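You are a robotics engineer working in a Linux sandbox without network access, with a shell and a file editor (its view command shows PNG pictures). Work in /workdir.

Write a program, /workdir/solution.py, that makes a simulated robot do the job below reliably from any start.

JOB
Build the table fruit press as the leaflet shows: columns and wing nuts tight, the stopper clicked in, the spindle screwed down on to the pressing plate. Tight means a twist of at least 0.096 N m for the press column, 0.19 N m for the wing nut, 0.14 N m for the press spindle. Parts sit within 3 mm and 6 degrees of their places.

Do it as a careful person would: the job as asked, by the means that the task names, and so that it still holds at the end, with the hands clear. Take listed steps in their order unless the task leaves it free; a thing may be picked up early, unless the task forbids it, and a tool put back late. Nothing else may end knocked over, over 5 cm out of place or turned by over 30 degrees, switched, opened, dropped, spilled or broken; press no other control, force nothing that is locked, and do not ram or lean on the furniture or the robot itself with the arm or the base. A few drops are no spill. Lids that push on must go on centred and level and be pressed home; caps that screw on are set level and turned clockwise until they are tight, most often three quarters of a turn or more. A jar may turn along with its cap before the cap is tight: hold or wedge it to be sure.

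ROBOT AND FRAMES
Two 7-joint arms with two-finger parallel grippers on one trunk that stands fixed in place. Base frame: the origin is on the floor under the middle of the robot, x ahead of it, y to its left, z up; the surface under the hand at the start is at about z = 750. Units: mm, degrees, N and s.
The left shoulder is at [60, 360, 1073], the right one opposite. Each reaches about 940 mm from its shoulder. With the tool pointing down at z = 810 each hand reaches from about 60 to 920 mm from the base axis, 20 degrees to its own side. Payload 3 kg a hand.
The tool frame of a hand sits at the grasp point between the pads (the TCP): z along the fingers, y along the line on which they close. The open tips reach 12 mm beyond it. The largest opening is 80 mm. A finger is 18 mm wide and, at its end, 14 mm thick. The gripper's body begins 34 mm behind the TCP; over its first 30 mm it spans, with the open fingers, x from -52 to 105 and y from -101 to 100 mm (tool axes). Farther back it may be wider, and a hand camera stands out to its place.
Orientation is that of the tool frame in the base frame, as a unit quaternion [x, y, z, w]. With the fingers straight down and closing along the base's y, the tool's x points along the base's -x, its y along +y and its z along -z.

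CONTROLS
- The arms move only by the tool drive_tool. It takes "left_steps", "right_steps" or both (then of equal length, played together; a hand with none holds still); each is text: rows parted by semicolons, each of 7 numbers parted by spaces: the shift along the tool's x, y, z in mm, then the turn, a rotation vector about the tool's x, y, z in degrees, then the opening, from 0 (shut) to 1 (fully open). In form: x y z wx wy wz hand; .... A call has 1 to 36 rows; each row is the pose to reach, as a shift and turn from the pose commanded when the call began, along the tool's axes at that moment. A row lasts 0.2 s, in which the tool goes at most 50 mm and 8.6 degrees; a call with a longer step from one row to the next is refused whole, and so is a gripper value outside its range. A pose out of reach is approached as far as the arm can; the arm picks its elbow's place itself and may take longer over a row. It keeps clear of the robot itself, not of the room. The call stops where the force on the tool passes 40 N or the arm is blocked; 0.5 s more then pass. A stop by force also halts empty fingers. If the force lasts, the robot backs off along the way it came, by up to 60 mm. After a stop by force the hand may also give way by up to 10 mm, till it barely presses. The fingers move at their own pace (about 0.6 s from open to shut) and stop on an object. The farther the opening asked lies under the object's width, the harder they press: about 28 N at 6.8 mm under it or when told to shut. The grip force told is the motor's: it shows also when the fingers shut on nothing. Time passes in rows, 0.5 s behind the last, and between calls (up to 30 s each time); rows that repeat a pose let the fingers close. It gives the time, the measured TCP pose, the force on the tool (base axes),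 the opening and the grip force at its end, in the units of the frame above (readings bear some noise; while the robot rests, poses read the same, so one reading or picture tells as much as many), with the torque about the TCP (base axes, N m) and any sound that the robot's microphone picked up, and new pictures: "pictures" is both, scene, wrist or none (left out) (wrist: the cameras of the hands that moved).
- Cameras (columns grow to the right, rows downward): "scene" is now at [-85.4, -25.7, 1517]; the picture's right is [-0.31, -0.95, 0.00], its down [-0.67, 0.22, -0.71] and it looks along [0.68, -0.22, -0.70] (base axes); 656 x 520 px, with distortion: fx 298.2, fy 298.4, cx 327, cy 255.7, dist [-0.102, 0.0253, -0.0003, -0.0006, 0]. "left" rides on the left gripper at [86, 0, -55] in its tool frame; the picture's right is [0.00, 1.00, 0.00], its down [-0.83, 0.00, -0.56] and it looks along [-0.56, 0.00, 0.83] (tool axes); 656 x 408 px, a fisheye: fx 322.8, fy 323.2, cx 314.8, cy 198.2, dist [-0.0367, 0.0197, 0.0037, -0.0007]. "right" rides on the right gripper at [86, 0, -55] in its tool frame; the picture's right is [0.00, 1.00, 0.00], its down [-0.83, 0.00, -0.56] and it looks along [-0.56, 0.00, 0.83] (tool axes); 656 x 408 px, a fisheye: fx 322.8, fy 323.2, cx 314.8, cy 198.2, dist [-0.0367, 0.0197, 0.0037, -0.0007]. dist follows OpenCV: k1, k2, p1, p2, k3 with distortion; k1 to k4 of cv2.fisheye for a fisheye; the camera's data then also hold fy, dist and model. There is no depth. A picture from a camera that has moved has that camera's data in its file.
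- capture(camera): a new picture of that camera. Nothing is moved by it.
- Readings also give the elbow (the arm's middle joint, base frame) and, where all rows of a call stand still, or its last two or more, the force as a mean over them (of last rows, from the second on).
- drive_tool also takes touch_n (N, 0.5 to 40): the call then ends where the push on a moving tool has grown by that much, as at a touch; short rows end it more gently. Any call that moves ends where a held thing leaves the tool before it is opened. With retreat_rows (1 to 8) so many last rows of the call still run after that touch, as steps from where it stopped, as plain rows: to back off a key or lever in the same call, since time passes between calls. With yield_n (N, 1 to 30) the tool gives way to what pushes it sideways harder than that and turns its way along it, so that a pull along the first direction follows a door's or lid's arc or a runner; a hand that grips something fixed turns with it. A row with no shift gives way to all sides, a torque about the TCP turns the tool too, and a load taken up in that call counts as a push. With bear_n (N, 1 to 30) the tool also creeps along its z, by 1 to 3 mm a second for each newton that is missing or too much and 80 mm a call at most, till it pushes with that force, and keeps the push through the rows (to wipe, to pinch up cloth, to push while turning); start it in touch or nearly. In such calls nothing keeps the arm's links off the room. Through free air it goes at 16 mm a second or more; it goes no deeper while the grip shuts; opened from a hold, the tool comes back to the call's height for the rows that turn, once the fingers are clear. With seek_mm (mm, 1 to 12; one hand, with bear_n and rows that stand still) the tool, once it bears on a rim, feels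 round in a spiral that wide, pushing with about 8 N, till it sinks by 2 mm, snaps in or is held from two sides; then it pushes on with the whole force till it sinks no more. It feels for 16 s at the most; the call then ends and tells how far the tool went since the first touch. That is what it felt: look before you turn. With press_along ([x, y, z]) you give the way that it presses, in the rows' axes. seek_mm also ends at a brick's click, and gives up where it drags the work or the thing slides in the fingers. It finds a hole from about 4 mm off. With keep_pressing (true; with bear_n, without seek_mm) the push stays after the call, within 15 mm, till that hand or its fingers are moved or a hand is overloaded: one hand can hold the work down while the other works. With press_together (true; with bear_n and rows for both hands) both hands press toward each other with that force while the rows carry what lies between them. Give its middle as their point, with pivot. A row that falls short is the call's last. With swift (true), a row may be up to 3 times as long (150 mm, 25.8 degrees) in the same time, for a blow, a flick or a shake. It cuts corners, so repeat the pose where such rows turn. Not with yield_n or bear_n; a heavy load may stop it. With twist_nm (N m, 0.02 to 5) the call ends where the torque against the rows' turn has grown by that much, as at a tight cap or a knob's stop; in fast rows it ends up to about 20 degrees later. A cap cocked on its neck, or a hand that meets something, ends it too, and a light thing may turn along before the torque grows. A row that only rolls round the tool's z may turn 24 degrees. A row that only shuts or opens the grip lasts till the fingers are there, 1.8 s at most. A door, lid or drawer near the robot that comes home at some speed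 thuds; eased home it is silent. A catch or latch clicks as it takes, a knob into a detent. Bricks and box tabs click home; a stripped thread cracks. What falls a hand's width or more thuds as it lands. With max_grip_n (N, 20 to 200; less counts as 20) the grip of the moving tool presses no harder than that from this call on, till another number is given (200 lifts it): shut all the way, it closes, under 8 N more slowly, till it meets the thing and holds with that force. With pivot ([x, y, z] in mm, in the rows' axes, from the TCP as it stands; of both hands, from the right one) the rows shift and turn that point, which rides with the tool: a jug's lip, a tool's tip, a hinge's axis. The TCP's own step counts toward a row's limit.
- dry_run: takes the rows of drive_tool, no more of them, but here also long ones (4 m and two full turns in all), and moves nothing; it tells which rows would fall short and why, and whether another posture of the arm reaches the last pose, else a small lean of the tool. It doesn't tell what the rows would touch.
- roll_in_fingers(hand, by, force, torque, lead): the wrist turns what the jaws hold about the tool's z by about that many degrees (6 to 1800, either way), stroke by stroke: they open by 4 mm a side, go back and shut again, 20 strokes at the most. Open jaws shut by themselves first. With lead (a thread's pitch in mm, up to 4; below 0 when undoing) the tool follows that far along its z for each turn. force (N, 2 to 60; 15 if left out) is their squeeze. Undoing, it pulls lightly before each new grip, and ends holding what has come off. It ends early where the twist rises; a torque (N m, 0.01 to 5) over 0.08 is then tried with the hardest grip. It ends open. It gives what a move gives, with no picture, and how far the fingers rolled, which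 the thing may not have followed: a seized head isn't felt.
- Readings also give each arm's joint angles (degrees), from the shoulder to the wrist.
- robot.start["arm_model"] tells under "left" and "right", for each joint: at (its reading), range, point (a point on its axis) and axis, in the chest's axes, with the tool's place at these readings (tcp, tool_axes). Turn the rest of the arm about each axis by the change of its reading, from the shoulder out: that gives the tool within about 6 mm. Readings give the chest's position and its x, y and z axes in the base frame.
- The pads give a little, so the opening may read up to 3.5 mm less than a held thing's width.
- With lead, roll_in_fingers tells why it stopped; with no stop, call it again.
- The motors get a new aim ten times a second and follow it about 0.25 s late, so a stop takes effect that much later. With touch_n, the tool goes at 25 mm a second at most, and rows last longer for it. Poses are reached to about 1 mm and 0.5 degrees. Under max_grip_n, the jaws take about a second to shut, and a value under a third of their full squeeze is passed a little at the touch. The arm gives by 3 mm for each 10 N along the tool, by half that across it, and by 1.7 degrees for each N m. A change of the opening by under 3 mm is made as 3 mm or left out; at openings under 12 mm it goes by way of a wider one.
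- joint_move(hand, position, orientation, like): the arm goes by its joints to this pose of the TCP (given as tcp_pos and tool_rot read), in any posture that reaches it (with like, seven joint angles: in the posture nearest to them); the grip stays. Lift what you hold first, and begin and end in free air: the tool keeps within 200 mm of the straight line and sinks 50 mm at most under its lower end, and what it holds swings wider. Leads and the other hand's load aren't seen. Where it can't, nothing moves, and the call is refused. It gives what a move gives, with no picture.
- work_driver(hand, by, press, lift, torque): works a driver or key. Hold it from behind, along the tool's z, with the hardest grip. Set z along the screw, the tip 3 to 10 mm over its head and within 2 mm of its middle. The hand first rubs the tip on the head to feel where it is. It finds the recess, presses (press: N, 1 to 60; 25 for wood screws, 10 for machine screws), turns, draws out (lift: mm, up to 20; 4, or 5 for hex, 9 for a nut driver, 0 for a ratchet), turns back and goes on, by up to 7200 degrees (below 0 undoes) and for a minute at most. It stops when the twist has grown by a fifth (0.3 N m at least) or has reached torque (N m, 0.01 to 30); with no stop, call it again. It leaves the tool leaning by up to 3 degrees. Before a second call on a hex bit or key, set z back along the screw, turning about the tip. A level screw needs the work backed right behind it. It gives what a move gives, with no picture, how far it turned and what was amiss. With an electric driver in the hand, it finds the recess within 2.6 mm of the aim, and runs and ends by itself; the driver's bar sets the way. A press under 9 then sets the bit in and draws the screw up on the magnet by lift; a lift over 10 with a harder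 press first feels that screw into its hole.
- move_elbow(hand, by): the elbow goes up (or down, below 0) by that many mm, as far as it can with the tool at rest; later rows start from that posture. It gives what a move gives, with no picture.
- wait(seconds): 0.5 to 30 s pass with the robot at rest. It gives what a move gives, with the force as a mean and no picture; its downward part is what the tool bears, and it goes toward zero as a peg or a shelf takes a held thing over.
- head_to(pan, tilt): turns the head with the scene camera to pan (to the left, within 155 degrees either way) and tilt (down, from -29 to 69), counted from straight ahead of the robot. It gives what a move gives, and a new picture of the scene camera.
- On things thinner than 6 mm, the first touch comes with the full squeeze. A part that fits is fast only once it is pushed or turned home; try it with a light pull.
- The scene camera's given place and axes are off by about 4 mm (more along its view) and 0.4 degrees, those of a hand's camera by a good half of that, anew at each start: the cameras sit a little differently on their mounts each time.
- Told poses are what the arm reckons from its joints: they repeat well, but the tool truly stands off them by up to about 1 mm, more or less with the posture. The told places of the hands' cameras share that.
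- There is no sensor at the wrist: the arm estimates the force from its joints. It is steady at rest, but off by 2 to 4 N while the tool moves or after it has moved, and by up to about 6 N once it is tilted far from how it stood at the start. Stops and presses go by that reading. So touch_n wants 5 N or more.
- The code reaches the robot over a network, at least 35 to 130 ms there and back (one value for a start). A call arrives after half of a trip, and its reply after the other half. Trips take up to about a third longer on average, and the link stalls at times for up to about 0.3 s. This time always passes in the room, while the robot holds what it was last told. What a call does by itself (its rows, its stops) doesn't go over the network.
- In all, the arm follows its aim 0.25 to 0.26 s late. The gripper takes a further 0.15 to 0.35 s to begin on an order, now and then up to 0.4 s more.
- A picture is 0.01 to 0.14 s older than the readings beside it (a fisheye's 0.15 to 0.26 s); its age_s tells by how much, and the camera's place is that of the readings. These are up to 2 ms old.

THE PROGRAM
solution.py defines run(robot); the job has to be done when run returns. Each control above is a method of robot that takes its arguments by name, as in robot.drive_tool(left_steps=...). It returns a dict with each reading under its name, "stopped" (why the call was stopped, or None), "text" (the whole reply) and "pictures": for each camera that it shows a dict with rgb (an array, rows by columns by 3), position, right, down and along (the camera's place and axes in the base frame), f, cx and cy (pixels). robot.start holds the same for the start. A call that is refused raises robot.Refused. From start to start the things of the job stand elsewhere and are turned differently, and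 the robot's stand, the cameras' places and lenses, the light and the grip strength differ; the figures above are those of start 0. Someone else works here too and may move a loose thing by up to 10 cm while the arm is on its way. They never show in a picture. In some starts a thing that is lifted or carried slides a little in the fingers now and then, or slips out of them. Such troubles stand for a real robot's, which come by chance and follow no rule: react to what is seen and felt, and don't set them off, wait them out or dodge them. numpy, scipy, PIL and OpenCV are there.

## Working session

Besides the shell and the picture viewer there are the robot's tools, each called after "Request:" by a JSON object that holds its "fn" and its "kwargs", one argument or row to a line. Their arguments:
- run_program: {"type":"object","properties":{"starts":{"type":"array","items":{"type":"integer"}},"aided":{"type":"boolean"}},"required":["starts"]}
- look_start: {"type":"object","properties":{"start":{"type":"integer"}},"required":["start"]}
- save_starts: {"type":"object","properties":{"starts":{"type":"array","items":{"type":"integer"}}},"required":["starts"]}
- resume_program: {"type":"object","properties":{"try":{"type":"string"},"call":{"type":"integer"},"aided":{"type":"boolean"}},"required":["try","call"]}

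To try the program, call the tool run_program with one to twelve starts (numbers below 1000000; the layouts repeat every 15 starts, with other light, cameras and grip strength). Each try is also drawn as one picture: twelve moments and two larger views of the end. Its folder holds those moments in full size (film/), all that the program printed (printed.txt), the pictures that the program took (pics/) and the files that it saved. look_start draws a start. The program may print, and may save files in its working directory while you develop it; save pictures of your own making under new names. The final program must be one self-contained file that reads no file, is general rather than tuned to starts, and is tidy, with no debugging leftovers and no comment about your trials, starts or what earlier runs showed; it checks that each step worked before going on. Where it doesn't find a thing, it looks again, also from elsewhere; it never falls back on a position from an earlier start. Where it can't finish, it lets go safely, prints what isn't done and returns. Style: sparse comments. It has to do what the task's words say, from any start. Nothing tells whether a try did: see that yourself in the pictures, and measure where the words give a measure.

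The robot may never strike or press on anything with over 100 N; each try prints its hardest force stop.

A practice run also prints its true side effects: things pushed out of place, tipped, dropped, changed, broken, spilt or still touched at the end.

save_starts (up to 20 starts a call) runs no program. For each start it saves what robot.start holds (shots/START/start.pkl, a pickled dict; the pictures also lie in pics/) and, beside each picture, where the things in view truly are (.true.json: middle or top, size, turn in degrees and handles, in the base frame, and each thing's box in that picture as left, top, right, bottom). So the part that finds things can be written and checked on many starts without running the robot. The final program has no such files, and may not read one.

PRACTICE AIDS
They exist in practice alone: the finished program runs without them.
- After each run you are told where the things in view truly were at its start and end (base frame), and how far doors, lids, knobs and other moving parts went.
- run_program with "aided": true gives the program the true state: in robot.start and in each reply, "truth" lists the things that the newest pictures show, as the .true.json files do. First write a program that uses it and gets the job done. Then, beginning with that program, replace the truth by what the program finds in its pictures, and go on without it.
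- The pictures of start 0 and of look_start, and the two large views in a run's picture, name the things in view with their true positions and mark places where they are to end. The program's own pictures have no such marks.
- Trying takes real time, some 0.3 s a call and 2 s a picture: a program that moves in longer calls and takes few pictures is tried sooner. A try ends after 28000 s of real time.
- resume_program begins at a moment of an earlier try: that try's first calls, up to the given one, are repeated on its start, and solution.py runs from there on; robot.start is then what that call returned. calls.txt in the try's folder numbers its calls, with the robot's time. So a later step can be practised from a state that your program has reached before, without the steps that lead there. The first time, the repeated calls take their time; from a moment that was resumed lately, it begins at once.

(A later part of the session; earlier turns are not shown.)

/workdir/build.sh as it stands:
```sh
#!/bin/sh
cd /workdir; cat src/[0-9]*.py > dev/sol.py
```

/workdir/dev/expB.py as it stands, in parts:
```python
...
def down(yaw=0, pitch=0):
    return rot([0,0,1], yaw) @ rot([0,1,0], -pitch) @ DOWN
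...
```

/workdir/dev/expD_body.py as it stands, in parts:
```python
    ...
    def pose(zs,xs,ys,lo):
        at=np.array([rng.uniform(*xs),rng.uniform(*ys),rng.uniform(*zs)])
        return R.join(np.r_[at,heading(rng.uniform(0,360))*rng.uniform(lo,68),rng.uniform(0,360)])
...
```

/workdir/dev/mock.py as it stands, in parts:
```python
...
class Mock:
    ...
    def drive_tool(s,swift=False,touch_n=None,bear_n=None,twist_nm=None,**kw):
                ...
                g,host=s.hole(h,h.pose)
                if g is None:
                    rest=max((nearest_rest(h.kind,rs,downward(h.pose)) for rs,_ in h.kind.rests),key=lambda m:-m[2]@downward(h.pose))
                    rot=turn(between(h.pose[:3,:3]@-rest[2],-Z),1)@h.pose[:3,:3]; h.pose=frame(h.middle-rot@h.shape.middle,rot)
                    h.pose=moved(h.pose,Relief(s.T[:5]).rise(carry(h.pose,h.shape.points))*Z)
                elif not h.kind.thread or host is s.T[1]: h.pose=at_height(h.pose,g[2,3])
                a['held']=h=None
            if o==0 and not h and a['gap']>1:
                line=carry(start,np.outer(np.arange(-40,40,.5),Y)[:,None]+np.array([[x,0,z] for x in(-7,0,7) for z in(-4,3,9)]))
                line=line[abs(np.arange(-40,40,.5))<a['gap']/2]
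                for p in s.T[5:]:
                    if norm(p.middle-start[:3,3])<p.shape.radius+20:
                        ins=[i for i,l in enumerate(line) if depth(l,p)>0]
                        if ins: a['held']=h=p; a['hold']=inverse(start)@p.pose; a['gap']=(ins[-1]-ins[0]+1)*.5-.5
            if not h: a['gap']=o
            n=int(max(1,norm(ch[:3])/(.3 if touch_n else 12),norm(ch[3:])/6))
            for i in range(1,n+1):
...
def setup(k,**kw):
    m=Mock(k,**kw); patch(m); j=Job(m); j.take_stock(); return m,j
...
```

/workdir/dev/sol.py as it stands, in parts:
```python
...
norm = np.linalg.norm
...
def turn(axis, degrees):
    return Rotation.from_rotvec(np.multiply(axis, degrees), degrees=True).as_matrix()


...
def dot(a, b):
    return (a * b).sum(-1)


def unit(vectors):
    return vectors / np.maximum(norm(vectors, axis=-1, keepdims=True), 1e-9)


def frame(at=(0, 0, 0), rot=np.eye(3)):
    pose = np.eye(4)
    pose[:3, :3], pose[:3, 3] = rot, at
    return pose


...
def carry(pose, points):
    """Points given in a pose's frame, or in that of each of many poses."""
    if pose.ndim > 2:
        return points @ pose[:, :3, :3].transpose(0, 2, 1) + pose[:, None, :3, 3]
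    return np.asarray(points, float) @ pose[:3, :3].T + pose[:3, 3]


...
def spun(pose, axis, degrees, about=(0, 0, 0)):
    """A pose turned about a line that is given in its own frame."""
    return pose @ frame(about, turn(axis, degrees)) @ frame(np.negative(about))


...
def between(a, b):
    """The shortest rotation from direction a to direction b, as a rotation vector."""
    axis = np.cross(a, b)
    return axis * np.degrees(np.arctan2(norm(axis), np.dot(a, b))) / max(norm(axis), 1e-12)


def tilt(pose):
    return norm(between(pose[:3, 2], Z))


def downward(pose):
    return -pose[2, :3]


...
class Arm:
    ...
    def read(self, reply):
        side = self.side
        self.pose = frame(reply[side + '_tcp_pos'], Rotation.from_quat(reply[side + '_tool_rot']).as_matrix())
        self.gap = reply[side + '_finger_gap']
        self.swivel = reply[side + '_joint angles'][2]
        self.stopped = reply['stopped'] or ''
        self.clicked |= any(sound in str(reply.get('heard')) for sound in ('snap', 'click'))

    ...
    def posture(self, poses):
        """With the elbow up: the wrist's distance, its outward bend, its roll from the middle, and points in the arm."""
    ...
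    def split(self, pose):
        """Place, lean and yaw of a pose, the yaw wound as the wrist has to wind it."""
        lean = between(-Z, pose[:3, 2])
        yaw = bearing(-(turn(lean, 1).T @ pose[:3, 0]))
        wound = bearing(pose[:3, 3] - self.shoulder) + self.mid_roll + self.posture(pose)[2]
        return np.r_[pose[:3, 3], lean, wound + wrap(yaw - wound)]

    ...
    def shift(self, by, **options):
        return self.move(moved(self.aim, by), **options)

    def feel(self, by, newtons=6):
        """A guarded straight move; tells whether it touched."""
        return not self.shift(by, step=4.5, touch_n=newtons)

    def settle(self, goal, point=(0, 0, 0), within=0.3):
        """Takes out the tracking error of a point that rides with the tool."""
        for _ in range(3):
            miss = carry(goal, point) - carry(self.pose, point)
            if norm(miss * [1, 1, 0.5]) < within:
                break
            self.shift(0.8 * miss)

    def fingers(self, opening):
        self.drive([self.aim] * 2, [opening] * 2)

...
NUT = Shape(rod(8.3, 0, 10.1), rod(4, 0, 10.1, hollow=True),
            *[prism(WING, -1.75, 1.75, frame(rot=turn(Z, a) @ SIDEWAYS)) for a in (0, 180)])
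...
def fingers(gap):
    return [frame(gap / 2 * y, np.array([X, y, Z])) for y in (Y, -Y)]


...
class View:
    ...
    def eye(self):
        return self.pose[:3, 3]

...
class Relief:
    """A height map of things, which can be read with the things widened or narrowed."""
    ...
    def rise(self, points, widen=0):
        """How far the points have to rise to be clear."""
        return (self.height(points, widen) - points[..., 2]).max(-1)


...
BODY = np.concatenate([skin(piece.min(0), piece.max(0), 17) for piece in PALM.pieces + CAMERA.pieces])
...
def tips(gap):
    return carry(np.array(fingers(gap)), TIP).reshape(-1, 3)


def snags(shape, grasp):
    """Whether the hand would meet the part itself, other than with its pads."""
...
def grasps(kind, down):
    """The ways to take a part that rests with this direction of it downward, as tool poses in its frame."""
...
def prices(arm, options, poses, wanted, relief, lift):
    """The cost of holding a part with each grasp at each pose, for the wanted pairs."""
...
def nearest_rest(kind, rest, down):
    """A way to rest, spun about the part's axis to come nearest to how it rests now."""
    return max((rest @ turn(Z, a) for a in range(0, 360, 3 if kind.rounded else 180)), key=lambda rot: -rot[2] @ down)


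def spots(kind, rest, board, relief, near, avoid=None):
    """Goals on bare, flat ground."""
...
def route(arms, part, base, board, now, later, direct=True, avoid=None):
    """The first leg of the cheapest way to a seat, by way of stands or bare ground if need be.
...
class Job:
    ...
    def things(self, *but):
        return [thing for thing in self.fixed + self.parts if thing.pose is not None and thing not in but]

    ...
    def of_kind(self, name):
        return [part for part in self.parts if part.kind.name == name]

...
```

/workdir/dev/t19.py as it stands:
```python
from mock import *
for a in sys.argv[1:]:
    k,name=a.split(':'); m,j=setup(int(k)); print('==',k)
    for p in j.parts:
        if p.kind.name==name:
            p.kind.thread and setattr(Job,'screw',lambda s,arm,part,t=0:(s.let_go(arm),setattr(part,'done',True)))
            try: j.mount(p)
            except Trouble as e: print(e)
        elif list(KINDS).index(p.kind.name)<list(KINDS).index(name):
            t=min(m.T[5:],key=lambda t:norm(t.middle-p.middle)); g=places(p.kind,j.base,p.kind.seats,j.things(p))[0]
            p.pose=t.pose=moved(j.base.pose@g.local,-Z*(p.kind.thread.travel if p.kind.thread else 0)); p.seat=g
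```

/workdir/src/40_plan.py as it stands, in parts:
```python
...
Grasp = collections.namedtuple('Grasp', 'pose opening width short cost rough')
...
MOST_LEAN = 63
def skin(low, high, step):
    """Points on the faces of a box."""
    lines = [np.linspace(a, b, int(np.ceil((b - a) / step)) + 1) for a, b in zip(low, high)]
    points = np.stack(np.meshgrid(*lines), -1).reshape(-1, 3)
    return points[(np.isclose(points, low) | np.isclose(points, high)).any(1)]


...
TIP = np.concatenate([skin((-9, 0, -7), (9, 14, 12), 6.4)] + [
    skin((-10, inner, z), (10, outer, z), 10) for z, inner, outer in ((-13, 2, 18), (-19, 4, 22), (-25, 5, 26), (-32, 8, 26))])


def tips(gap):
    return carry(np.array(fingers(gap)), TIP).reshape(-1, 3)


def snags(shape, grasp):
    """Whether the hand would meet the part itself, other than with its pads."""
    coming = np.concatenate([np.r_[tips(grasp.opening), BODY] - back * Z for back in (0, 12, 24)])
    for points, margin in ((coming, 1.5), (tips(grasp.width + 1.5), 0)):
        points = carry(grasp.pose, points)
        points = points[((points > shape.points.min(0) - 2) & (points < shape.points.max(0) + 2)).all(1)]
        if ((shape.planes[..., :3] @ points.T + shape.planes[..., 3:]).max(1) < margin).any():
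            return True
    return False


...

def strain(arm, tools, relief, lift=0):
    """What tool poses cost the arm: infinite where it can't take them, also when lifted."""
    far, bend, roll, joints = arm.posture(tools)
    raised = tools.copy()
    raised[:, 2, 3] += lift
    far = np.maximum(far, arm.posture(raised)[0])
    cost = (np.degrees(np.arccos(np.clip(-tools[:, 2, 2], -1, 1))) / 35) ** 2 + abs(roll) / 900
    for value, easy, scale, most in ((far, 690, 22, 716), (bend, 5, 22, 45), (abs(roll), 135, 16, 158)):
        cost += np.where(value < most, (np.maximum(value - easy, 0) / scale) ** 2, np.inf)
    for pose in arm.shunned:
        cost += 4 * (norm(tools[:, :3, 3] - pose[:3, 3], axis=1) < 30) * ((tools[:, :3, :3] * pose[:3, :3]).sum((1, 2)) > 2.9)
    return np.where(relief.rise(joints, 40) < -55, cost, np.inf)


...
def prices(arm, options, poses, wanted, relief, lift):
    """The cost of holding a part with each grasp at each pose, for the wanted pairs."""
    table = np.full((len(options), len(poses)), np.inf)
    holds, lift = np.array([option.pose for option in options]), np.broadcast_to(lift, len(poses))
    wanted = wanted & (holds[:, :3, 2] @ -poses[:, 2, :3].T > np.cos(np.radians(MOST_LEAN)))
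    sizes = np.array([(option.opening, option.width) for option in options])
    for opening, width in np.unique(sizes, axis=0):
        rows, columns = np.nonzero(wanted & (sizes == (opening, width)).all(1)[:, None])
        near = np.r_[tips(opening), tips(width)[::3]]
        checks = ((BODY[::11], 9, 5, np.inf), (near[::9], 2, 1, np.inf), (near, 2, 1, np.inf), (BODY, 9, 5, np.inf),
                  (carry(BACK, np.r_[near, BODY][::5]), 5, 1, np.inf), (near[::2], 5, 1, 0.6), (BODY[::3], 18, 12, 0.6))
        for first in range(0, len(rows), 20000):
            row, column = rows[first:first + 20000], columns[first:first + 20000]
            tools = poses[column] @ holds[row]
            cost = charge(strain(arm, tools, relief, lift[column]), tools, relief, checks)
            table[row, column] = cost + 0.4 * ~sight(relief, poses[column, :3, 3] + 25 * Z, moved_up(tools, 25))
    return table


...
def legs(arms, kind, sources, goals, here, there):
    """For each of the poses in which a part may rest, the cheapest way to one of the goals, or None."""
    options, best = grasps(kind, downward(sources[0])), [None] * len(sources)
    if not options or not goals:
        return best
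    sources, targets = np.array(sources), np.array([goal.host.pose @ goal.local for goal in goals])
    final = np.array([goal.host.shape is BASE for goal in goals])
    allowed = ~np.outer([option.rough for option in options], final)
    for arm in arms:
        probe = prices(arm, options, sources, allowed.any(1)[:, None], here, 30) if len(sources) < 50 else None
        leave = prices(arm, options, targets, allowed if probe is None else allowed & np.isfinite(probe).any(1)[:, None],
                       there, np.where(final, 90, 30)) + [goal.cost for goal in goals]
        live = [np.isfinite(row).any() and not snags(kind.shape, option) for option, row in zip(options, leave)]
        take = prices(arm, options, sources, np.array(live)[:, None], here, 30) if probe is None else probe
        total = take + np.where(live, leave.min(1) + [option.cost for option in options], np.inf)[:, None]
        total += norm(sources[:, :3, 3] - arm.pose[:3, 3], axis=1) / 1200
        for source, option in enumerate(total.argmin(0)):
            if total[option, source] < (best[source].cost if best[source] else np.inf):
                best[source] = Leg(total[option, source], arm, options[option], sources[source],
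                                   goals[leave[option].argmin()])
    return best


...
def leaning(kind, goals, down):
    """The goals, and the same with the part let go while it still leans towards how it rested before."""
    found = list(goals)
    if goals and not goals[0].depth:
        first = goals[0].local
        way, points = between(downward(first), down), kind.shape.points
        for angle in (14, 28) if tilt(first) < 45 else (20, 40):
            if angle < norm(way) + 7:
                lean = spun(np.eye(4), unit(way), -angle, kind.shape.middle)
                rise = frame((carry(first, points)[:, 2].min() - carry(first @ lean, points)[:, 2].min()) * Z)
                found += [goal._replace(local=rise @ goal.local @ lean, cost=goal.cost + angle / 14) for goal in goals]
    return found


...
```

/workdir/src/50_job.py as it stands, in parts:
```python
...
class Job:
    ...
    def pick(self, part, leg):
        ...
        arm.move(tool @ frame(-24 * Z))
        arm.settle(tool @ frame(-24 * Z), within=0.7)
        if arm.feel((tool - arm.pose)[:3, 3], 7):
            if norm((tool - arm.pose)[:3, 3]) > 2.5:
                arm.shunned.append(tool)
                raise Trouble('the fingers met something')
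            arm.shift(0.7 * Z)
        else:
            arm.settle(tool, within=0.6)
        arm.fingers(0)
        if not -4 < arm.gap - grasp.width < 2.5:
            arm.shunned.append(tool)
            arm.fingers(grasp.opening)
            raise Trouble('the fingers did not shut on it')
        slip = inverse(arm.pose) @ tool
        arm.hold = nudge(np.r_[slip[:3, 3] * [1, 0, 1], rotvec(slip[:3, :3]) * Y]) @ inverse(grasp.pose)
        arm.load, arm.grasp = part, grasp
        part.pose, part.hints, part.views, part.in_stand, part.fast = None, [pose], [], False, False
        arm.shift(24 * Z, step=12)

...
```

```bash
cd /workdir; cat > dev/t20.py <<'E'
from mock import *
for k in (7,11,13):
    m,j=setup(k); p=max(j.of_kind('nut'),key=lambda p:tilt(p.pose)); rel=Relief(j.things(p)); down=downward(p.pose)
    ops=grasps(NUT and p.kind,down); print(k,len(ops),'low',carry(p.pose,NUT.points)[:,2].min(),j.board.pose[2,3]-12,'grip h',carry(p.pose,(0,0,13.5)))
    for arm in j.arms[:1]:
        t=prices(arm,ops,p.pose[None],True,rel,30)[:,0]
        for o,c in zip(ops,t):
            if o.opening-o.width>10 and o.short>7 and o.width>30:
                tool=p.pose@o.pose; a=arm.split(tool); far,bend,roll,_=arm.posture(tool)
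                print('  short',o.short,'ang %.0f'%norm(between(o.pose[:3,2],-Z)),'lean %.0f yaw %.0f'%(norm(a[3:6]),a[6]),'c %.1f'%c,'snag',snags(NUT,o),'far %d bend %d roll %d'%(far,bend,roll),'tips %.1f body %.1f'%(rel.rise(carry(tool,tips(o.opening)),2),rel.rise(carry(tool,BODY),9))) if o.short>8 and norm(between(o.pose[:3,2],-Z))<110 else 0
E
python3 dev/t20.py
```

```text
7 408 low 750.096923828125 750.0789972470495 grip h [ 466.69 -404.61  756.69]
  short 9 ang 105 lean 20 yaw -153 c inf snag False far 297 bend 17 roll -151 tips 3.9 body -40.0
  short 9 ang 97 lean 27 yaw -153 c inf snag False far 290 bend 27 roll -143 tips 3.0 body -37.5
  short 9 ang 90 lean 35 yaw -153 c inf snag False far 286 bend 35 roll -140 tips 2.1 body -32.6
  short 9 ang 83 lean 42 yaw -153 c inf snag False far 285 bend 42 roll -139 tips 5.1 body -27.5
  short 9 ang 75 lean 50 yaw -153 c inf snag False far 284 bend 47 roll -139 tips 4.5 body -22.1
  short 9 ang 68 lean 57 yaw -153 c inf snag False far 285 bend 49 roll -138 tips 3.8 body -16.6
  short 9 ang 68 lean 57 yaw 27 c inf snag False far 285 bend 49 roll 41 tips 3.8 body -16.6
  short 9 ang 75 lean 50 yaw 27 c inf snag False far 284 bend 47 roll 40 tips 4.5 body -22.1
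  short 9 ang 83 lean 42 yaw 27 c inf snag False far 285 bend 42 roll 40 tips 5.1 body -27.5
  short 9 ang 90 lean 35 yaw 27 c inf snag False far 286 bend 35 roll 39 tips 2.1 body -32.6
  short 9 ang 97 lean 27 yaw 27 c inf snag False far 290 bend 27 roll 36 tips 3.0 body -37.5
  short 9 ang 105 lean 20 yaw 27 c inf snag False far 297 bend 17 roll 28 tips 3.9 body -40.0
11 408 low 749.6494140625 749.678874945724 grip h [ 516.75 -542.93  756.95]
  short 9 ang 68 lean 58 yaw 120 c inf snag False far 598 bend -68 roll 120 tips 3.0 body 51.3
  short 9 ang 75 lean 50 yaw 120 c inf snag False far 574 bend -67 roll 120 tips 3.8 body 37.8
  short 9 ang 83 lean 43 yaw 120 c inf snag False far 549 bend -62 roll 119 tips 4.3 body 23.3
  short 9 ang 90 lean 35 yaw 120 c inf snag False far 524 bend -56 roll 118 tips 1.3 body 8.2
  short 9 ang 97 lean 28 yaw 120 c inf snag False far 499 bend -49 roll 117 tips 2.3 body -7.4
  short 9 ang 105 lean 20 yaw 120 c inf snag False far 474 bend -40 roll 115 tips 3.1 body -23.1
  short 9 ang 105 lean 20 yaw -60 c inf snag False far 474 bend -40 roll -64 tips 3.1 body -23.7
  short 9 ang 97 lean 28 yaw -60 c inf snag False far 499 bend -49 roll -62 tips 2.3 body -19.4
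  short 9 ang 90 lean 35 yaw -60 c inf snag False far 524 bend -56 roll -61 tips 1.3 body -14.7
  short 9 ang 83 lean 43 yaw -60 c inf snag False far 549 bend -62 roll -60 tips 4.3 body -9.7
  short 9 ang 75 lean 50 yaw -60 c inf snag False far 574 bend -67 roll -59 tips 3.8 body -4.1
  short 9 ang 68 lean 58 yaw -60 c inf snag False far 598 bend -68 roll -59 tips 3.0 body 4.9
13 408 low 750.07958984375 750.1001066480159 grip h [ 516.27 -280.6   755.63]
  short 9 ang 105 lean 20 yaw 190 c 0.9 snag False far 339 bend 18 roll 134 tips -3.0 body -40.9
  short 9 ang 97 lean 27 yaw 190 c 2.2 snag False far 330 bend 31 roll 134 tips -2.4 body -36.4
  short 9 ang 90 lean 35 yaw 190 c 4.4 snag False far 328 bend 44 roll 134 tips -2.0 body -39.9
  short 9 ang 83 lean 42 yaw 190 c inf snag False far 333 bend 56 roll 134 tips -1.8 body -36.2
  short 9 ang 75 lean 50 yaw 190 c inf snag False far 343 bend 68 roll 135 tips -1.9 body -32.1
  short 9 ang 68 lean 57 yaw 190 c inf snag False far 354 bend 50 roll 135 tips -2.1 body -27.8
  short 9 ang 68 lean 57 yaw 10 c inf snag False far 354 bend 50 roll -44 tips -2.1 body -27.8
  short 9 ang 75 lean 50 yaw 10 c inf snag False far 343 bend 68 roll -44 tips -1.9 body -32.1
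  short 9 ang 83 lean 42 yaw 10 c inf snag False far 333 bend 56 roll -45 tips -1.8 body -36.2
  short 9 ang 90 lean 35 yaw 10 c 4.9 snag False far 328 bend 44 roll -45 tips -2.0 body -39.9
  short 9 ang 97 lean 27 yaw 10 c 2.7 snag False far 330 bend 31 roll -45 tips -2.4 body -36.4
  short 9 ang 105 lean 20 yaw 10 c 0.8 snag False far 339 bend 18 roll -45 tips -3.0 body -40.9
```

```bash
cd /workdir; python3 - <<'E'
def sub(f,a,b,n=1):
    s=open(f).read(); assert s.count(a)>=1,(f,a); open(f,'w').write(s.replace(a,b) if n==0 else s.replace(a,b,n))
w='src/35_world.py'; p='src/40_plan.py'; j='src/50_job.py'
s=open(p).read()
i=s.index("def snags("); k=s.index("def strain(")
s=s[:i]+'''def meets(shape, points, margin=0):
    points = points[((points > shape.points.min(0) - 2) & (points < shape.points.max(0) + 2)).all(1)]
    return ((shape.planes[..., :3] @ points.T + shape.planes[..., 3:]).max(1) < margin).any()


def holds(shape, grasp):
    """Whether both pads meet the part, and nothing else of the hand does."""
    coming = np.concatenate([np.r_[tips(grasp.opening), BODY] - back * Z for back in (0, 12, 24)])
    pads = [carry(grasp.pose @ finger, FACE) for finger in fingers(grasp.width - 4)]
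    return (all(meets(shape, pad) for pad in pads) and not meets(shape, carry(grasp.pose, coming), 1.5)
            and not meets(shape, carry(grasp.pose, tips(grasp.width + 1.5))))


def grasps(kind, down):
    """The ways to take a part that rests with this direction of it downward, as tool poses in its frame."""
    found, lying = [], abs(down[2]) < 0.9
    for grip, sign, skew in itertools.product(kind.grips, (1, -1), (0, -8, 8, -16, 16)):
        y = sign * (grip.axis if grip.axis is not None else unit(np.cross(Z, down)) if lying else Y)
        if grip.level and abs(dot(y, down)) < 0.5:
            y = turn(down, skew) @ unit(y - dot(y, down) * down)
        elif skew:
            continue
        below = unit(down - dot(down, y) * y)
        low = (kind.shape.points @ down).max() - grip.point @ down < 35
        for pitch in np.arange(-180, 180, 7.5):
            z = turn(y, pitch) @ (unit(y[2] * y - Z) if abs(y[2]) < 0.5 else below)
            if dot(z, down) < np.cos(np.radians(MOST_LEAN)) or abs(dot(y, down)) > 0.65:
                continue
            for short, spare in itertools.product((0, 2, 4, 6, 7.5, 9) if low or lying else (0, 3), (12, 7)):
                pose = frame(grip.point - short * below - 3 * z, np.array([np.cross(y, z), y, z]).T)
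                cost = grip.cost + 0.1 * short + (short / 7) ** 4 + 0.8 * (spare < 12) + abs(skew) / 6
                rough = grip.rough or bool(kind.thread and (pitch or short))
                found.append(Grasp(pose, grip.width + spare, grip.width, short, cost, rough))
    return found


'''+s[k:]
s=s.replace("def tips(gap):","FACE = skin((-7, 0, -4.5), (7, 0, 10.5), 1.3)\n\n\ndef tips(gap):").replace("(-32, 8, 26))])\n\n\nFACE","(-32, 8, 26))])\nFACE")
s=s.replace("and not snags(kind.shape, option)","and holds(kind.shape, option)")
s=s.replace("""    holds, lift = np.array([option.pose for option in options]), np.broadcast_to(lift, len(poses))
    wanted = wanted & (holds[:, :3, 2]""","""    hands, lift = np.array([option.pose for option in options]), np.broadcast_to(lift, len(poses))
    wanted = wanted & (hands[:, :3, 2]""").replace("poses[column] @ holds[row]","poses[column] @ hands[row]")
open(p,'w').write(s)
sub('dev/mock.py',"for x in(-7,0,7) for z in(-4,3,9)]","for x in np.linspace(-8,8,9) for z in np.linspace(-5,11,9)]")
sub(j,"""        else:
            arm.settle(tool, within=0.6)
        arm.fingers(0)
""","""        else:
            arm.settle(tool, within=0.6)
            if grasp.short > 7 and arm.feel(-2.5 * Z, 6):
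                arm.shift(0.7 * Z)
        arm.fingers(0)
""")
E
sh build.sh; (timeout 560 python3 dev/t19.py 5:nut 7:nut > /tmp/a.txt &  timeout 560 python3 dev/t19.py 11:nut 13:nut > /tmp/b.txt; wait); cat /tmp/a.txt /tmp/b.txt
```

```text
== 5
  49 nut     r c0.2   [ 601 -481  775] lean 2 yaw -28 -> seat[ 729 -263  932] lean 0 yaw  45 grip[ 0.  0. 14.] o12 0.3s
  69 nut     r c9.9 R [ 569 -378  764] lean15 yaw  -6 -> spot[ 610 -547  781] lean47 yaw -50 grip[ 2.  7. 14.] o12 3.1s
  89 nut     r c0.7   [ 608 -544  775] lean 0 yaw  60 -> seat[729 -53 932] lean 0 yaw -75 grip[ 0.  0. 14.] o12 0.2s
== 7
  46 nut     r c0.2   [ 683 -332  775] lean 0 yaw 125 -> seat[629  45 933] lean 0 yaw  75 grip[ 0.  0. 14.] o12 0.3s
  66 nut     r c25.6 R [ 466 -404  767] lean 2 yaw  11 -> spot[ 786 -406  777] lean 5 yaw -76 grip[-1.  9.  7.] o12 6.4s
   HIT hand fixed1 1.3 call 42 ['transfer', 'let_go', 'fingers', 'drive']
  87 nut     r c15.2 R [ 785 -405  778] lean41 yaw 120 -> spot[ 499 -554  766] lean54 yaw  30 grip[-0. 10.  9.] o12 10.5s
 109 nut     r c0.2   [ 507 -550  763] lean 0 yaw -60 -> seat[ 629 -164  933] lean 0 yaw  90 grip[ 0.  0. 14.] o12 0.2s
== 11
  47 nut     r c0.2   [ 495 -266  775] lean 0 yaw -14 -> seat[ 628 -214  933] lean 0 yaw  60 grip[ 0.  0. 14.] o12 0.3s
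NO LEG nut [ 515.61 -540.49  758.85]
nut: no hand gets at it
the nut could not be mounted
== 13
  47 nut     r c0.2   [ 791 -260  775] lean 0 yaw 139 -> seat[ 679 -115  933] lean 0 yaw  45 grip[ 0.  0. 14.] o12 0.3s
  70 nut     l c14.8 R [ 514 -280  766] lean50 yaw-170 -> spot[ 549 -285  778] lean47 yaw -31 grip[ 0. 10.  9.] o12 10.5s
  98 nut     r c0.6   [ 557 -290  775] lean 0 yaw  60 -> seat[679  94 933] lean 0 yaw  60 grip[ 0.  0. 14.] o12 0.3s
```

```bash
cd /workdir; cat > dev/t20.py <<'E'
from mock import *
for k in (11,):
    m,j=setup(k); p=max(j.of_kind('nut'),key=lambda p:tilt(p.pose)); rel=Relief(j.things(p)); down=downward(p.pose)
    ops=grasps(NUT and p.kind,down); print(k,len(ops),p.pose)
    for arm in j.arms[:1]:
        t=prices(arm,ops,p.pose[None],True,rel,30)[:,0]
        for o,c in zip(ops,t):
            if o.width>30 and np.isfinite(c):
                tool=p.pose@o.pose; a=arm.split(tool); far,bend,roll,_=arm.posture(tool)
                print('  short',o.short,o.opening,'skew %.0f'%np.degrees(np.arccos(abs(o.pose[0,1]))),'ang %.0f'%norm(between(o.pose[:3,2],-Z)),'lean %.0f yaw %.0f'%(norm(a[3:6]),a[6]),'c %.1f'%c,[meets(NUT,carry(o.pose@f,FACE)) for f in fingers(o.width-4)],holds(NUT,o),'tips %.1f body %.1f'%(rel.rise(carry(tool,tips(o.opening)),2),rel.rise(carry(tool,BODY),9))) if a[6]<60 else 0
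E
python3 dev/t20.py | head -50
```

```text
11 2040 [[  -0.86   -0.37    0.35  512.08]
 [  -0.49    0.46   -0.74 -532.95]
 [   0.11   -0.81   -0.58  764.74]
 [   0.      0.      0.      1.  ]]
  short 6 50.4 skew 10 ang 142 lean 17 yaw -68 c 1.0 [np.True_, np.True_] True tips -2.0 body -14.6
  short 6 45.4 skew 10 ang 142 lean 17 yaw -68 c 1.0 [np.True_, np.True_] True tips -2.0 body -14.6
  short 7.5 50.4 skew 10 ang 142 lean 17 yaw -68 c 1.0 [np.True_, np.True_] True tips -3.5 body -16.1
  short 7.5 45.4 skew 10 ang 142 lean 17 yaw -68 c 1.0 [np.True_, np.True_] True tips -3.5 body -16.1
  short 9 50.4 skew 10 ang 142 lean 17 yaw -68 c 1.0 [np.True_, np.True_] True tips -5.0 body -17.6
  short 9 45.4 skew 10 ang 142 lean 17 yaw -68 c 1.0 [np.True_, np.True_] True tips -5.0 body -17.6
  short 6 50.4 skew 10 ang 135 lean 10 yaw -68 c 0.8 [np.True_, np.True_] True tips -2.9 body -30.1
  short 6 45.4 skew 10 ang 135 lean 10 yaw -68 c 0.8 [np.True_, np.True_] True tips -2.9 body -30.1
  short 7.5 50.4 skew 10 ang 135 lean 10 yaw -68 c 0.8 [np.True_, np.True_] True tips -4.4 body -31.6
  short 7.5 45.4 skew 10 ang 135 lean 10 yaw -68 c 0.8 [np.True_, np.True_] True tips -4.4 body -31.6
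  short 9 50.4 skew 10 ang 135 lean 10 yaw -68 c 0.8 [np.False_, np.True_] False tips -5.9 body -33.1
  short 9 45.4 skew 10 ang 135 lean 10 yaw -68 c 0.8 [np.False_, np.True_] False tips -5.9 body -33.1
  short 4 45.4 skew 10 ang 127 lean 2 yaw -68 c 0.7 [np.True_, np.True_] True tips -2.0 body -29.3
  short 6 45.4 skew 10 ang 127 lean 2 yaw -68 c 0.7 [np.True_, np.True_] True tips -4.0 body -31.3
  short 7.5 45.4 skew 10 ang 127 lean 2 yaw -68 c 0.7 [np.True_, np.True_] True tips -5.5 body -32.8
  short 9 45.4 skew 10 ang 127 lean 2 yaw -68 c 0.1 [np.False_, np.True_] False tips -7.0 body -34.3
  short 9 50.4 skew 10 ang 90 lean 35 yaw -68 c 1.1 [np.False_, np.True_] False tips -2.2 body -17.6
  short 9 45.4 skew 10 ang 90 lean 35 yaw -68 c 1.1 [np.False_, np.True_] False tips -2.2 body -17.6
  short 7.5 50.4 skew 10 ang 83 lean 43 yaw -68 c 2.2 [np.True_, np.True_] True tips -2.1 body -11.3
  short 7.5 45.4 skew 10 ang 83 lean 43 yaw -68 c 2.2 [np.True_, np.True_] True tips -2.1 body -11.3
  short 9 50.4 skew 10 ang 83 lean 43 yaw -68 c 2.2 [np.False_, np.True_] False tips -3.6 body -12.8
  short 9 45.4 skew 10 ang 83 lean 43 yaw -68 c 2.2 [np.False_, np.True_] False tips -3.6 body -12.8
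  short 6 50.4 skew 17 ang 142 lean 17 yaw -76 c 0.9 [np.True_, np.True_] True tips -2.1 body -15.6
  short 6 45.4 skew 17 ang 142 lean 17 yaw -76 c 0.9 [np.True_, np.True_] True tips -2.1 body -15.6
  short 7.5 50.4 skew 17 ang 142 lean 17 yaw -76 c 0.9 [np.True_, np.True_] True tips -3.6 body -17.1
  short 7.5 45.4 skew 17 ang 142 lean 17 yaw -76 c 0.9 [np.True_, np.True_] True tips -3.6 body -17.1
  short 9 50.4 skew 17 ang 142 lean 17 yaw -76 c 0.9 [np.True_, np.True_] True tips -5.1 body -18.6
  short 9 45.4 skew 17 ang 142 lean 17 yaw -76 c 0.9 [np.True_, np.True_] True tips -5.1 body -18.6
  short 6 50.4 skew 17 ang 134 lean 9 yaw -76 c 0.2 [np.True_, np.True_] True tips -3.0 body -31.1
  short 6 45.4 skew 17 ang 134 lean 9 yaw -76 c 0.2 [np.True_, np.True_] True tips -3.0 body -31.1
  short 7.5 50.4 skew 17 ang 134 lean 9 yaw -76 c 0.2 [np.True_, np.True_] True tips -4.5 body -32.6
  short 7.5 45.4 skew 17 ang 134 lean 9 yaw -76 c 0.2 [np.True_, np.True_] True tips -4.5 body -32.6
  short 9 50.4 skew 17 ang 134 lean 9 yaw -76 c 0.2 [np.False_, np.True_] False tips -6.0 body -34.1
  short 9 45.4 skew 17 ang 134 lean 9 yaw -76 c 0.2 [np.False_, np.True_] False tips -6.0 body -34.1
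  short 4 50.4 skew 17 ang 127 lean 2 yaw -76 c 0.1 [np.True_, np.True_] True tips -2.0 body -28.7
  short 4 45.4 skew 17 ang 127 lean 2 yaw -76 c 0.1 [np.True_, np.True_] True tips -2.0 body -28.7
  short 6 50.4 skew 17 ang 127 lean 2 yaw -76 c 0.1 [np.True_, np.True_] True tips -4.0 body -30.7
  short 6 45.4 skew 17 ang 127 lean 2 yaw -76 c 0.1 [np.True_, np.True_] True tips -4.0 body -30.7
  short 7.5 50.4 skew 17 ang 127 lean 2 yaw -76 c 0.1 [np.True_, np.True_] True tips -5.5 body -32.2
  short 7.5 45.4 skew 17 ang 127 lean 2 yaw -76 c 0.1 [np.True_, np.True_] True tips -5.5 body -32.2
  short 9 50.4 skew 17 ang 127 lean 2 yaw -76 c 0.1 [np.False_, np.True_] False tips -7.0 body -33.7
  short 9 45.4 skew 17 ang 127 lean 2 yaw -76 c 0.1 [np.False_, np.True_] False tips -7.0 body -33.7
  short 4 50.4 skew 17 ang 120 lean 6 yaw -76 c 0.1 [np.True_, np.True_] True tips -1.4 body -27.6
  short 4 45.4 skew 17 ang 120 lean 6 yaw -76 c 0.1 [np.True_, np.True_] True tips -1.4 body -27.6
  short 6 50.4 skew 17 ang 120 lean 6 yaw -76 c 0.1 [np.True_, np.True_] True tips -3.4 body -29.6
  short 6 45.4 skew 17 ang 120 lean 6 yaw -76 c 0.1 [np.True_, np.True_] True tips -3.4 body -29.6
```

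```bash
cd /workdir; python3 - <<'E'
def sub(f,a,b,n=1):
    s=open(f).read(); assert s.count(a)>=1,(f,a); open(f,'w').write(s.replace(a,b) if n==0 else s.replace(a,b,n))
w='src/35_world.py'; p='src/40_plan.py'; j='src/50_job.py'
sub(p,"""        way, points = between(downward(first), down), kind.shape.points
        for angle in (14, 28) if tilt(first) < 45 else (20, 40):
            if angle < norm(way) + 7:
                lean = spun(np.eye(4), unit(way), -angle, kind.shape.middle)
                rise = frame((carry(first, points)[:, 2].min() - carry(first @ lean, points)[:, 2].min()) * Z)
                found += [goal._replace(local=rise @ goal.local @ lean, cost=goal.cost + angle / 14) for goal in goals]
""","""        way, points = between(downward(first), down * ([0, 1, 1] if kind.shape is NUT else 1)), kind.shape.points
        for angle in (12, 24, 34):
            if angle < norm(way) + 7:
                lean = spun(np.eye(4), unit(way), -angle, kind.shape.middle)
                rise = frame((carry(first, points)[:, 2].min() - carry(first @ lean, points)[:, 2].min()) * Z)
                found += [goal._replace(local=rise @ goal.local @ lean, cost=goal.cost + (angle / 19) ** 2) for goal in goals]
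""")
E
sh build.sh; (timeout 560 python3 dev/t19.py 5:nut 7:nut 2:spindle > /tmp/a.txt &  timeout 560 python3 dev/t19.py 11:nut 13:nut 1:spindle > /tmp/b.txt; wait); cat /tmp/a.txt /tmp/b.txt
```

```text
== 5
  49 nut     r c0.2   [ 601 -481  775] lean 2 yaw -28 -> seat[ 729 -263  932] lean 0 yaw  45 grip[ 0.  0. 14.] o12 0.2s
  69 nut     r c10.5 R [ 569 -378  764] lean15 yaw  -6 -> spot[ 610 -548  780] lean53 yaw -44 grip[ 2.  7. 14.] o12 11.0s
  89 nut     r c0.7   [ 608 -544  775] lean 0 yaw  60 -> seat[729 -53 932] lean 0 yaw -75 grip[ 0.  0. 14.] o12 0.3s
== 7
  46 nut     r c0.2   [ 683 -332  775] lean 0 yaw 125 -> seat[629  45 933] lean 0 yaw  75 grip[ 0.  0. 14.] o12 0.3s
  66 nut     r c24.6 R [ 466 -404  767] lean 2 yaw  11 -> spot[ 786 -406  777] lean 5 yaw -76 grip[-1.  9.  7.] o12 8.7s
   HIT hand fixed1 1.3 call 42 ['transfer', 'let_go', 'fingers', 'drive']
  87 nut     r c15.2 R [ 785 -405  778] lean41 yaw 120 -> spot[ 499 -555  765] lean58 yaw  30 grip[-0. 10.  9.] o12 13.2s
 109 nut     r c0.2   [ 507 -550  763] lean 0 yaw -60 -> seat[ 629 -164  933] lean 0 yaw  90 grip[ 0.  0. 14.] o12 0.2s
== 2
  47 spindle r c17.5 R [ 555 -261  776] lean 3 yaw   8 -> spot[ 683 -439  777] lean 5 yaw  89 grip[ 1.  7. 19.] o7 2.1s
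  68 spindle r c7.7 R [ 683 -466  779] lean33 yaw  90 -> stand[ 611 -408  809] lean52 yaw 120 grip[ 0.  8. 46.] o12 0.5s
  84 spindle r c0.1   [ 615 -415  838] lean 0 yaw  30 -> seat[ 631 -110  973] lean 0 yaw  75 grip[ 0.  0. 75.] o12 0.2s
== 11
  47 nut     r c0.2   [ 495 -266  775] lean 0 yaw -14 -> seat[ 628 -214  933] lean 0 yaw  60 grip[ 0.  0. 14.] o12 0.2s
NO LEG nut [ 515.61 -540.49  758.85]
nut: no hand gets at it
the nut could not be mounted
== 13
  47 nut     r c0.2   [ 791 -260  775] lean 0 yaw 139 -> seat[ 679 -115  933] lean 0 yaw  45 grip[ 0.  0. 14.] o12 0.2s
  70 nut     l c14.7 R [ 513 -281  766] lean57 yaw-170 -> spot[ 549 -285  778] lean43 yaw -31 grip[ 0. 10.  9.] o12 11.3s
  98 nut     r c0.6   [ 557 -290  775] lean 0 yaw  60 -> seat[679  94 933] lean 0 yaw  60 grip[ 0.  0. 14.] o12 0.3s
== 1
  46 spindle r c13.7 R [ 483 -429  776] lean 2 yaw  76 -> spot[ 512 -517  771] lean11 yaw -25 grip[ 4. -6. 46.] o12 11.2s
  64 spindle r c8.1 R [ 513 -517  767] lean26 yaw 150 -> stand[ 611 -357  808] lean60 yaw 120 grip[ 0. -9. 46.] o12 0.4s
  80 spindle r c0.1   [ 615 -364  837] lean 0 yaw  30 -> seat[630 -59 972] lean 0 yaw  75 grip[ 0.  0. 75.] o12 0.1s
```

```bash
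cd /workdir; cat > dev/t20.py <<'E'
from mock import *
_l=sol.legs
def legs_(arms,kind,sources,goals,here,there):
    t=time.time(); r=_l(arms,kind,sources,goals,here,there); print(len(sources),len(goals),sum(x is not None for x in r),min([x.cost for x in r if x]+[99]),'%.1fs'%(time.time()-t)); return r
sol.legs=legs_
for k in (7,11,):
    m,j=setup(k); p=max(j.of_kind('nut'),key=lambda p:tilt(p.pose)); now=j.things(p); print(downward(p.pose))
    route(j.arms,p,j.base,j.board,now,now)
E
python3 dev/t20.py | head -50
```

```text
[ 0.07 -0.82  0.57]
1 48 0 99 0.1s
932 48 595 0.18317147168655767 0.4s
1 2380 0 99 0.3s
759 2428 319 14.145350049936011 5.1s
1 319 1 25.56605948660478 0.3s
[-0.11  0.81  0.58]
1 48 0 99 0.1s
1104 48 691 0.17248299904525388 0.5s
1 2764 0 99 0.3s
948 2812 366 14.327343408131217 5.2s
1 366 0 99 0.4s
```

```bash
cd /workdir; cat > dev/t20.py <<'E'
from mock import *
m,j=setup(11); p=max(j.of_kind('nut'),key=lambda p:tilt(p.pose)); now=j.things(p); down=downward(p.pose); rel=Relief(now)
rest=nearest_rest(p.kind,p.kind.rests[1][0],down); print(rest,-rest[2])
g=spots(p.kind,rest,j.board,rel,p.middle); g=min(g,key=lambda g:g.cost); P=j.board.pose@g.local; print(P,downward(P))
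ops=grasps(p.kind,down); t=prices(j.right,ops,p.pose[None],True,rel,30)[:,0]
for o,c in zip(ops,t):
    if np.isfinite(c) and holds(NUT,o) and o.opening<46:
        T=P@o.pose; print(o.short,o.width,'%.0f'%norm(between(o.pose[:3,2],-Z)),o.pose[:3,1],T[:3,1],rel.rise(carry(T,tips(o.opening)),2),rel.rise(carry(T,BODY),9))
E
python3 dev/t20.py | head -40
```

```text
[[-1.   -0.    0.  ]
 [-0.    0.56 -0.83]
 [ 0.   -0.83 -0.56]] [-0.    0.83  0.56]
[[  -0.87    0.28   -0.41  510.27]
 [   0.5     0.48   -0.72 -556.8 ]
 [   0.     -0.83   -0.56  762.46]
 [   0.      0.      0.      1.  ]] [-0.    0.83  0.56]
4 38.4 127 [ 0.98  0.17 -0.05] [-0.79  0.61 -0.12] 4.3846828273839265 -27.9397789049259
6 38.4 127 [ 0.98  0.17 -0.05] [-0.79  0.61 -0.12] 2.398337648329857 -29.92624615429247
7.5 38.4 127 [ 0.98  0.17 -0.05] [-0.79  0.61 -0.12] 0.9085482464612369 -31.41609659131734
6 38.4 135 [ 0.98  0.17 -0.05] [-0.79  0.61 -0.12] 3.4265047478057795 -26.552581232605803
7.5 38.4 135 [ 0.98  0.17 -0.05] [-0.79  0.61 -0.12] 1.9366543107809093 -28.042431669630673
6 38.4 142 [ 0.98  0.17 -0.05] [-0.79  0.61 -0.12] 4.27700675108656 -20.67694948012786
7.5 38.4 142 [ 0.98  0.17 -0.05] [-0.79  0.61 -0.12] 2.78715631406169 -22.16679991715273
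9 38.4 142 [ 0.98  0.17 -0.05] [-0.79  0.61 -0.12] 1.2973058770368198 -23.6566503541776
7.5 38.4 150 [ 0.98  0.17 -0.05] [-0.79  0.61 -0.12] 3.4451977997711083 -16.77339115767836
9 38.4 150 [ 0.98  0.17 -0.05] [-0.79  0.61 -0.12] 1.955347362746238 -18.26311952439073
7.5 38.4 157 [ 0.98  0.17 -0.05] [-0.79  0.61 -0.12] 3.899580530801245 -7.737892265483424
9 38.4 157 [ 0.98  0.17 -0.05] [-0.79  0.61 -0.12] 2.409730093776261 -9.227620632195908
9 38.4 165 [ 0.98  0.17 -0.05] [-0.79  0.61 -0.12] 2.6526184204642504 -0.03229441828943891
6 38.4 105 [ 0.96  0.25 -0.16] [-0.69  0.71 -0.12] 4.605367840535905 -27.834608282093086
6 38.4 112 [ 0.96  0.25 -0.16] [-0.69  0.71 -0.12] 3.8386124810168667 -36.870554090397036
4 38.4 120 [ 0.96  0.25 -0.16] [-0.69  0.71 -0.12] 4.873587763860087 -29.192149673076756
6 38.4 120 [ 0.96  0.25 -0.16] [-0.69  0.71 -0.12] 2.887120514493631 -31.17861692244321
4 38.4 127 [ 0.96  0.25 -0.16] [-0.69  0.71 -0.12] 4.1829106571034345 -26.529050290057853
6 38.4 127 [ 0.96  0.25 -0.16] [-0.69  0.71 -0.12] 2.196443407736865 -28.515517539424422
7.5 38.4 127 [ 0.96  0.25 -0.16] [-0.69  0.71 -0.12] 0.7066540058682449 -30.005367976449293
6 38.4 134 [ 0.96  0.25 -0.16] [-0.69  0.71 -0.12] 3.256584604132513 -25.250193806406628
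7.5 38.4 134 [ 0.96  0.25 -0.16] [-0.69  0.71 -0.12] 1.7668562374200292 -26.740044243431612
6 38.4 142 [ 0.96  0.25 -0.16] [-0.69  0.71 -0.12] 4.142063656207711 -21.438385892840756
7.5 38.4 142 [ 0.96  0.25 -0.16] [-0.69  0.71 -0.12] 2.6522742543390905 -22.928114259553126
9 38.4 142 [ 0.96  0.25 -0.16] [-0.69  0.71 -0.12] 1.1624238173141066 -24.41796469657811
6 38.4 149 [ 0.96  0.25 -0.16] [-0.69  0.71 -0.12] 4.837608745896205 -15.172229826946932
7.5 38.4 149 [ 0.96  0.25 -0.16] [-0.69  0.71 -0.12] 3.3477583088713345 -16.662080263971802
7.5 38.4 156 [ 0.96  0.25 -0.16] [-0.69  0.71 -0.12] 3.841529502003368 -9.466030922881373
6 38.4 142 [-0.98 -0.17  0.05] [ 0.79 -0.61  0.12] 4.27700675108656 -9.237522255868726
7.5 38.4 142 [-0.98 -0.17  0.05] [ 0.79 -0.61  0.12] 2.78715631406169 -10.727372692893596
9 38.4 142 [-0.98 -0.17  0.05] [ 0.79 -0.61  0.12] 1.2973058770368198 -12.217223129918466
6 38.4 135 [-0.98 -0.17  0.05] [ 0.79 -0.61  0.12] 3.4265047478057795 -24.615999064692573
7.5 38.4 135 [-0.98 -0.17  0.05] [ 0.79 -0.61  0.12] 1.9366543107809093 -26.105849501717444
```

```bash
cd /workdir; python3 - <<'E'
def sub(f,a,b,n=1):
    s=open(f).read(); assert s.count(a)>=1,(f,a); open(f,'w').write(s.replace(a,b) if n==0 else s.replace(a,b,n))
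p='src/40_plan.py'
sub(p,"""        way, points = between(downward(first), down * ([0, 1, 1] if kind.shape is NUT else 1)), kind.shape.points
        for angle in (12, 24, 34):
            if angle < norm(way) + 7:
""","""        way, points = between(downward(first), down), kind.shape.points
        for angle in {min(most, norm(way)) for most in (12, 24, 34)}:
            if angle > 1:
""")
E
sh build.sh; (timeout 560 python3 dev/t19.py 11:nut 13:nut > /tmp/a.txt &  timeout 560 python3 dev/mock.py 3 6 > /tmp/b.txt; wait); cat /tmp/a.txt; grep -v 'slat\|column' /tmp/b.txt
```

```text
== 11
  47 nut     r c0.2   [ 495 -266  775] lean 0 yaw -14 -> seat[ 628 -214  933] lean 0 yaw  60 grip[ 0.  0. 14.] o12 0.3s
  68 nut     r c15.3 R [ 517 -544  766] lean43 yaw -68 -> spot[ 499 -499  779] lean49 yaw  37 grip[ 1. -9. 10.] o12 8.3s
  91 nut     r c0.2   [ 505 -494  775] lean 0 yaw -60 -> seat[627  -4 933] lean 0 yaw  90 grip[ 0.  0. 14.] o12 0.2s
== 13
  47 nut     r c0.2   [ 791 -260  775] lean 0 yaw 139 -> seat[ 679 -115  933] lean 0 yaw  45 grip[ 0.  0. 14.] o12 0.2s
  70 nut     l c15.3 R [ 513 -281  766] lean57 yaw-170 -> spot[ 549 -285  778] lean43 yaw -31 grip[ 0. 10.  9.] o12 15.2s
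  98 nut     r c0.6   [ 557 -290  775] lean 0 yaw  60 -> seat[679  94 933] lean 0 yaw  60 grip[ 0.  0. 14.] o12 0.4s
== layout 3
  47 stopper r c9.0   [ 812 -327  775] lean 4 yaw 125 -> spot[ 642 -555  775] lean 4 yaw  60 grip[ 0.  5. 32.] o12 10.4s
  65 stopper r c4.7   [ 641 -556  779] lean34 yaw  60 -> seat[ 551 -156  813] lean52 yaw 150 grip[ 0.  8. 34.] o12 0.3s
 412 hoop    l c0.2   [787 193 778] lean 1 yaw -86 -> seat[ 559 -160  870] lean 0 yaw   0 grip[70.  0. 16.] o12 0.4s
 436 plate   r c0.2   [ 747 -505  848] lean 0 yaw  32 -> seat[ 629 -160  872] lean 0 yaw  60 grip[ 0.  0. 87.] o11 0.4s
 455 bar     r c3.2   [779 -87 787] lean 0 yaw  90 -> seat[629 -88 910] lean 0 yaw  90 grip[ 0. 72. 16.] o12 0.4s
 477 nut     r c7.5 R [ 491 -231  781] lean 7 yaw 157 -> spot[ 517 -388  781] lean 7 yaw  60 grip[19.  0. 20.] o12 8.1s
 498 nut     r c0.1   [ 507 -405  775] lean 0 yaw  60 -> seat[629 -55 933] lean 0 yaw  75 grip[ 0.  0. 14.] o12 0.2s
 598 nut     r c0.2   [ 557 -320  775] lean 0 yaw  85 -> seat[ 629 -265  933] lean 0 yaw  45 grip[ 0.  0. 14.] o12 0.2s
 698 spindle r c9.5 R [ 724 -364  778] lean41 yaw 164 -> stand[ 615 -473  809] lean45 yaw  91 grip[-0.  8. 47.] o12 0.4s
   HIT hand bar 2.0 call 369 ['pick', 'travel', 'go', 'drive']
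 715 spindle r c0.1   [ 615 -464  837] lean 0 yaw   0 -> seat[ 629 -160  972] lean 0 yaw  60 grip[ 0.  0. 75.] o12 0.1s
The press is built.
sim 798 calls 419 pics 110 cpu 65
== layout 6
  46 stopper r c8.3   [ 776 -580  764] lean 3 yaw  38 -> spot[ 694 -499  776] lean 4 yaw -30 grip[ 0.  5. 32.] o12 9.3s
  65 stopper r c4.6   [ 695 -500  779] lean33 yaw 150 -> seat[ 552 -104  814] lean52 yaw 150 grip[ 0.  8. 34.] o12 0.3s
 413 hoop    l c0.3   [814 222 782] lean 8 yaw -62 -> seat[ 560 -108  870] lean 0 yaw-180 grip[-70.   0.  16.] o12 0.3s
 439 plate   r c0.1   [ 799 -394  848] lean 0 yaw  44 -> seat[ 630 -108  872] lean 0 yaw  60 grip[ 0.  0. 87.] o11 0.5s
 458 bar     r c3.3   [ 779 -180  787] lean 8 yaw  90 -> seat[ 630 -180  910] lean 8 yaw  90 grip[  0. -72.  16.] o12 0.4s
 479 nut     r c0.1   [ 777 -264  775] lean 0 yaw  54 -> seat[630  -3 933] lean 0 yaw  60 grip[ 0.  0. 14.] o12 0.2s
 579 nut     r c9.6 R [ 641 -270  781] lean38 yaw -15 -> spot[ 728 -335  781] lean37 yaw  60 grip[-20.   0.  19.] o12 1.5s
 600 nut     r c0.2   [ 718 -353  775] lean 0 yaw  60 -> seat[ 630 -213  933] lean 0 yaw  90 grip[ 0.  0. 14.] o12 0.2s
 699 spindle r c8.6 R [ 620 -522  778] lean16 yaw -25 -> stand[ 612 -403  810] lean60 yaw 105 grip[-3. 10. 47.] o12 0.4s
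 717 spindle r c0.1   [ 615 -413  837] lean 0 yaw   0 -> seat[ 630 -108  972] lean 0 yaw  75 grip[ 0.  0. 75.] o12 0.1s
sim 801 calls 423 pics 111 cpu 47
```

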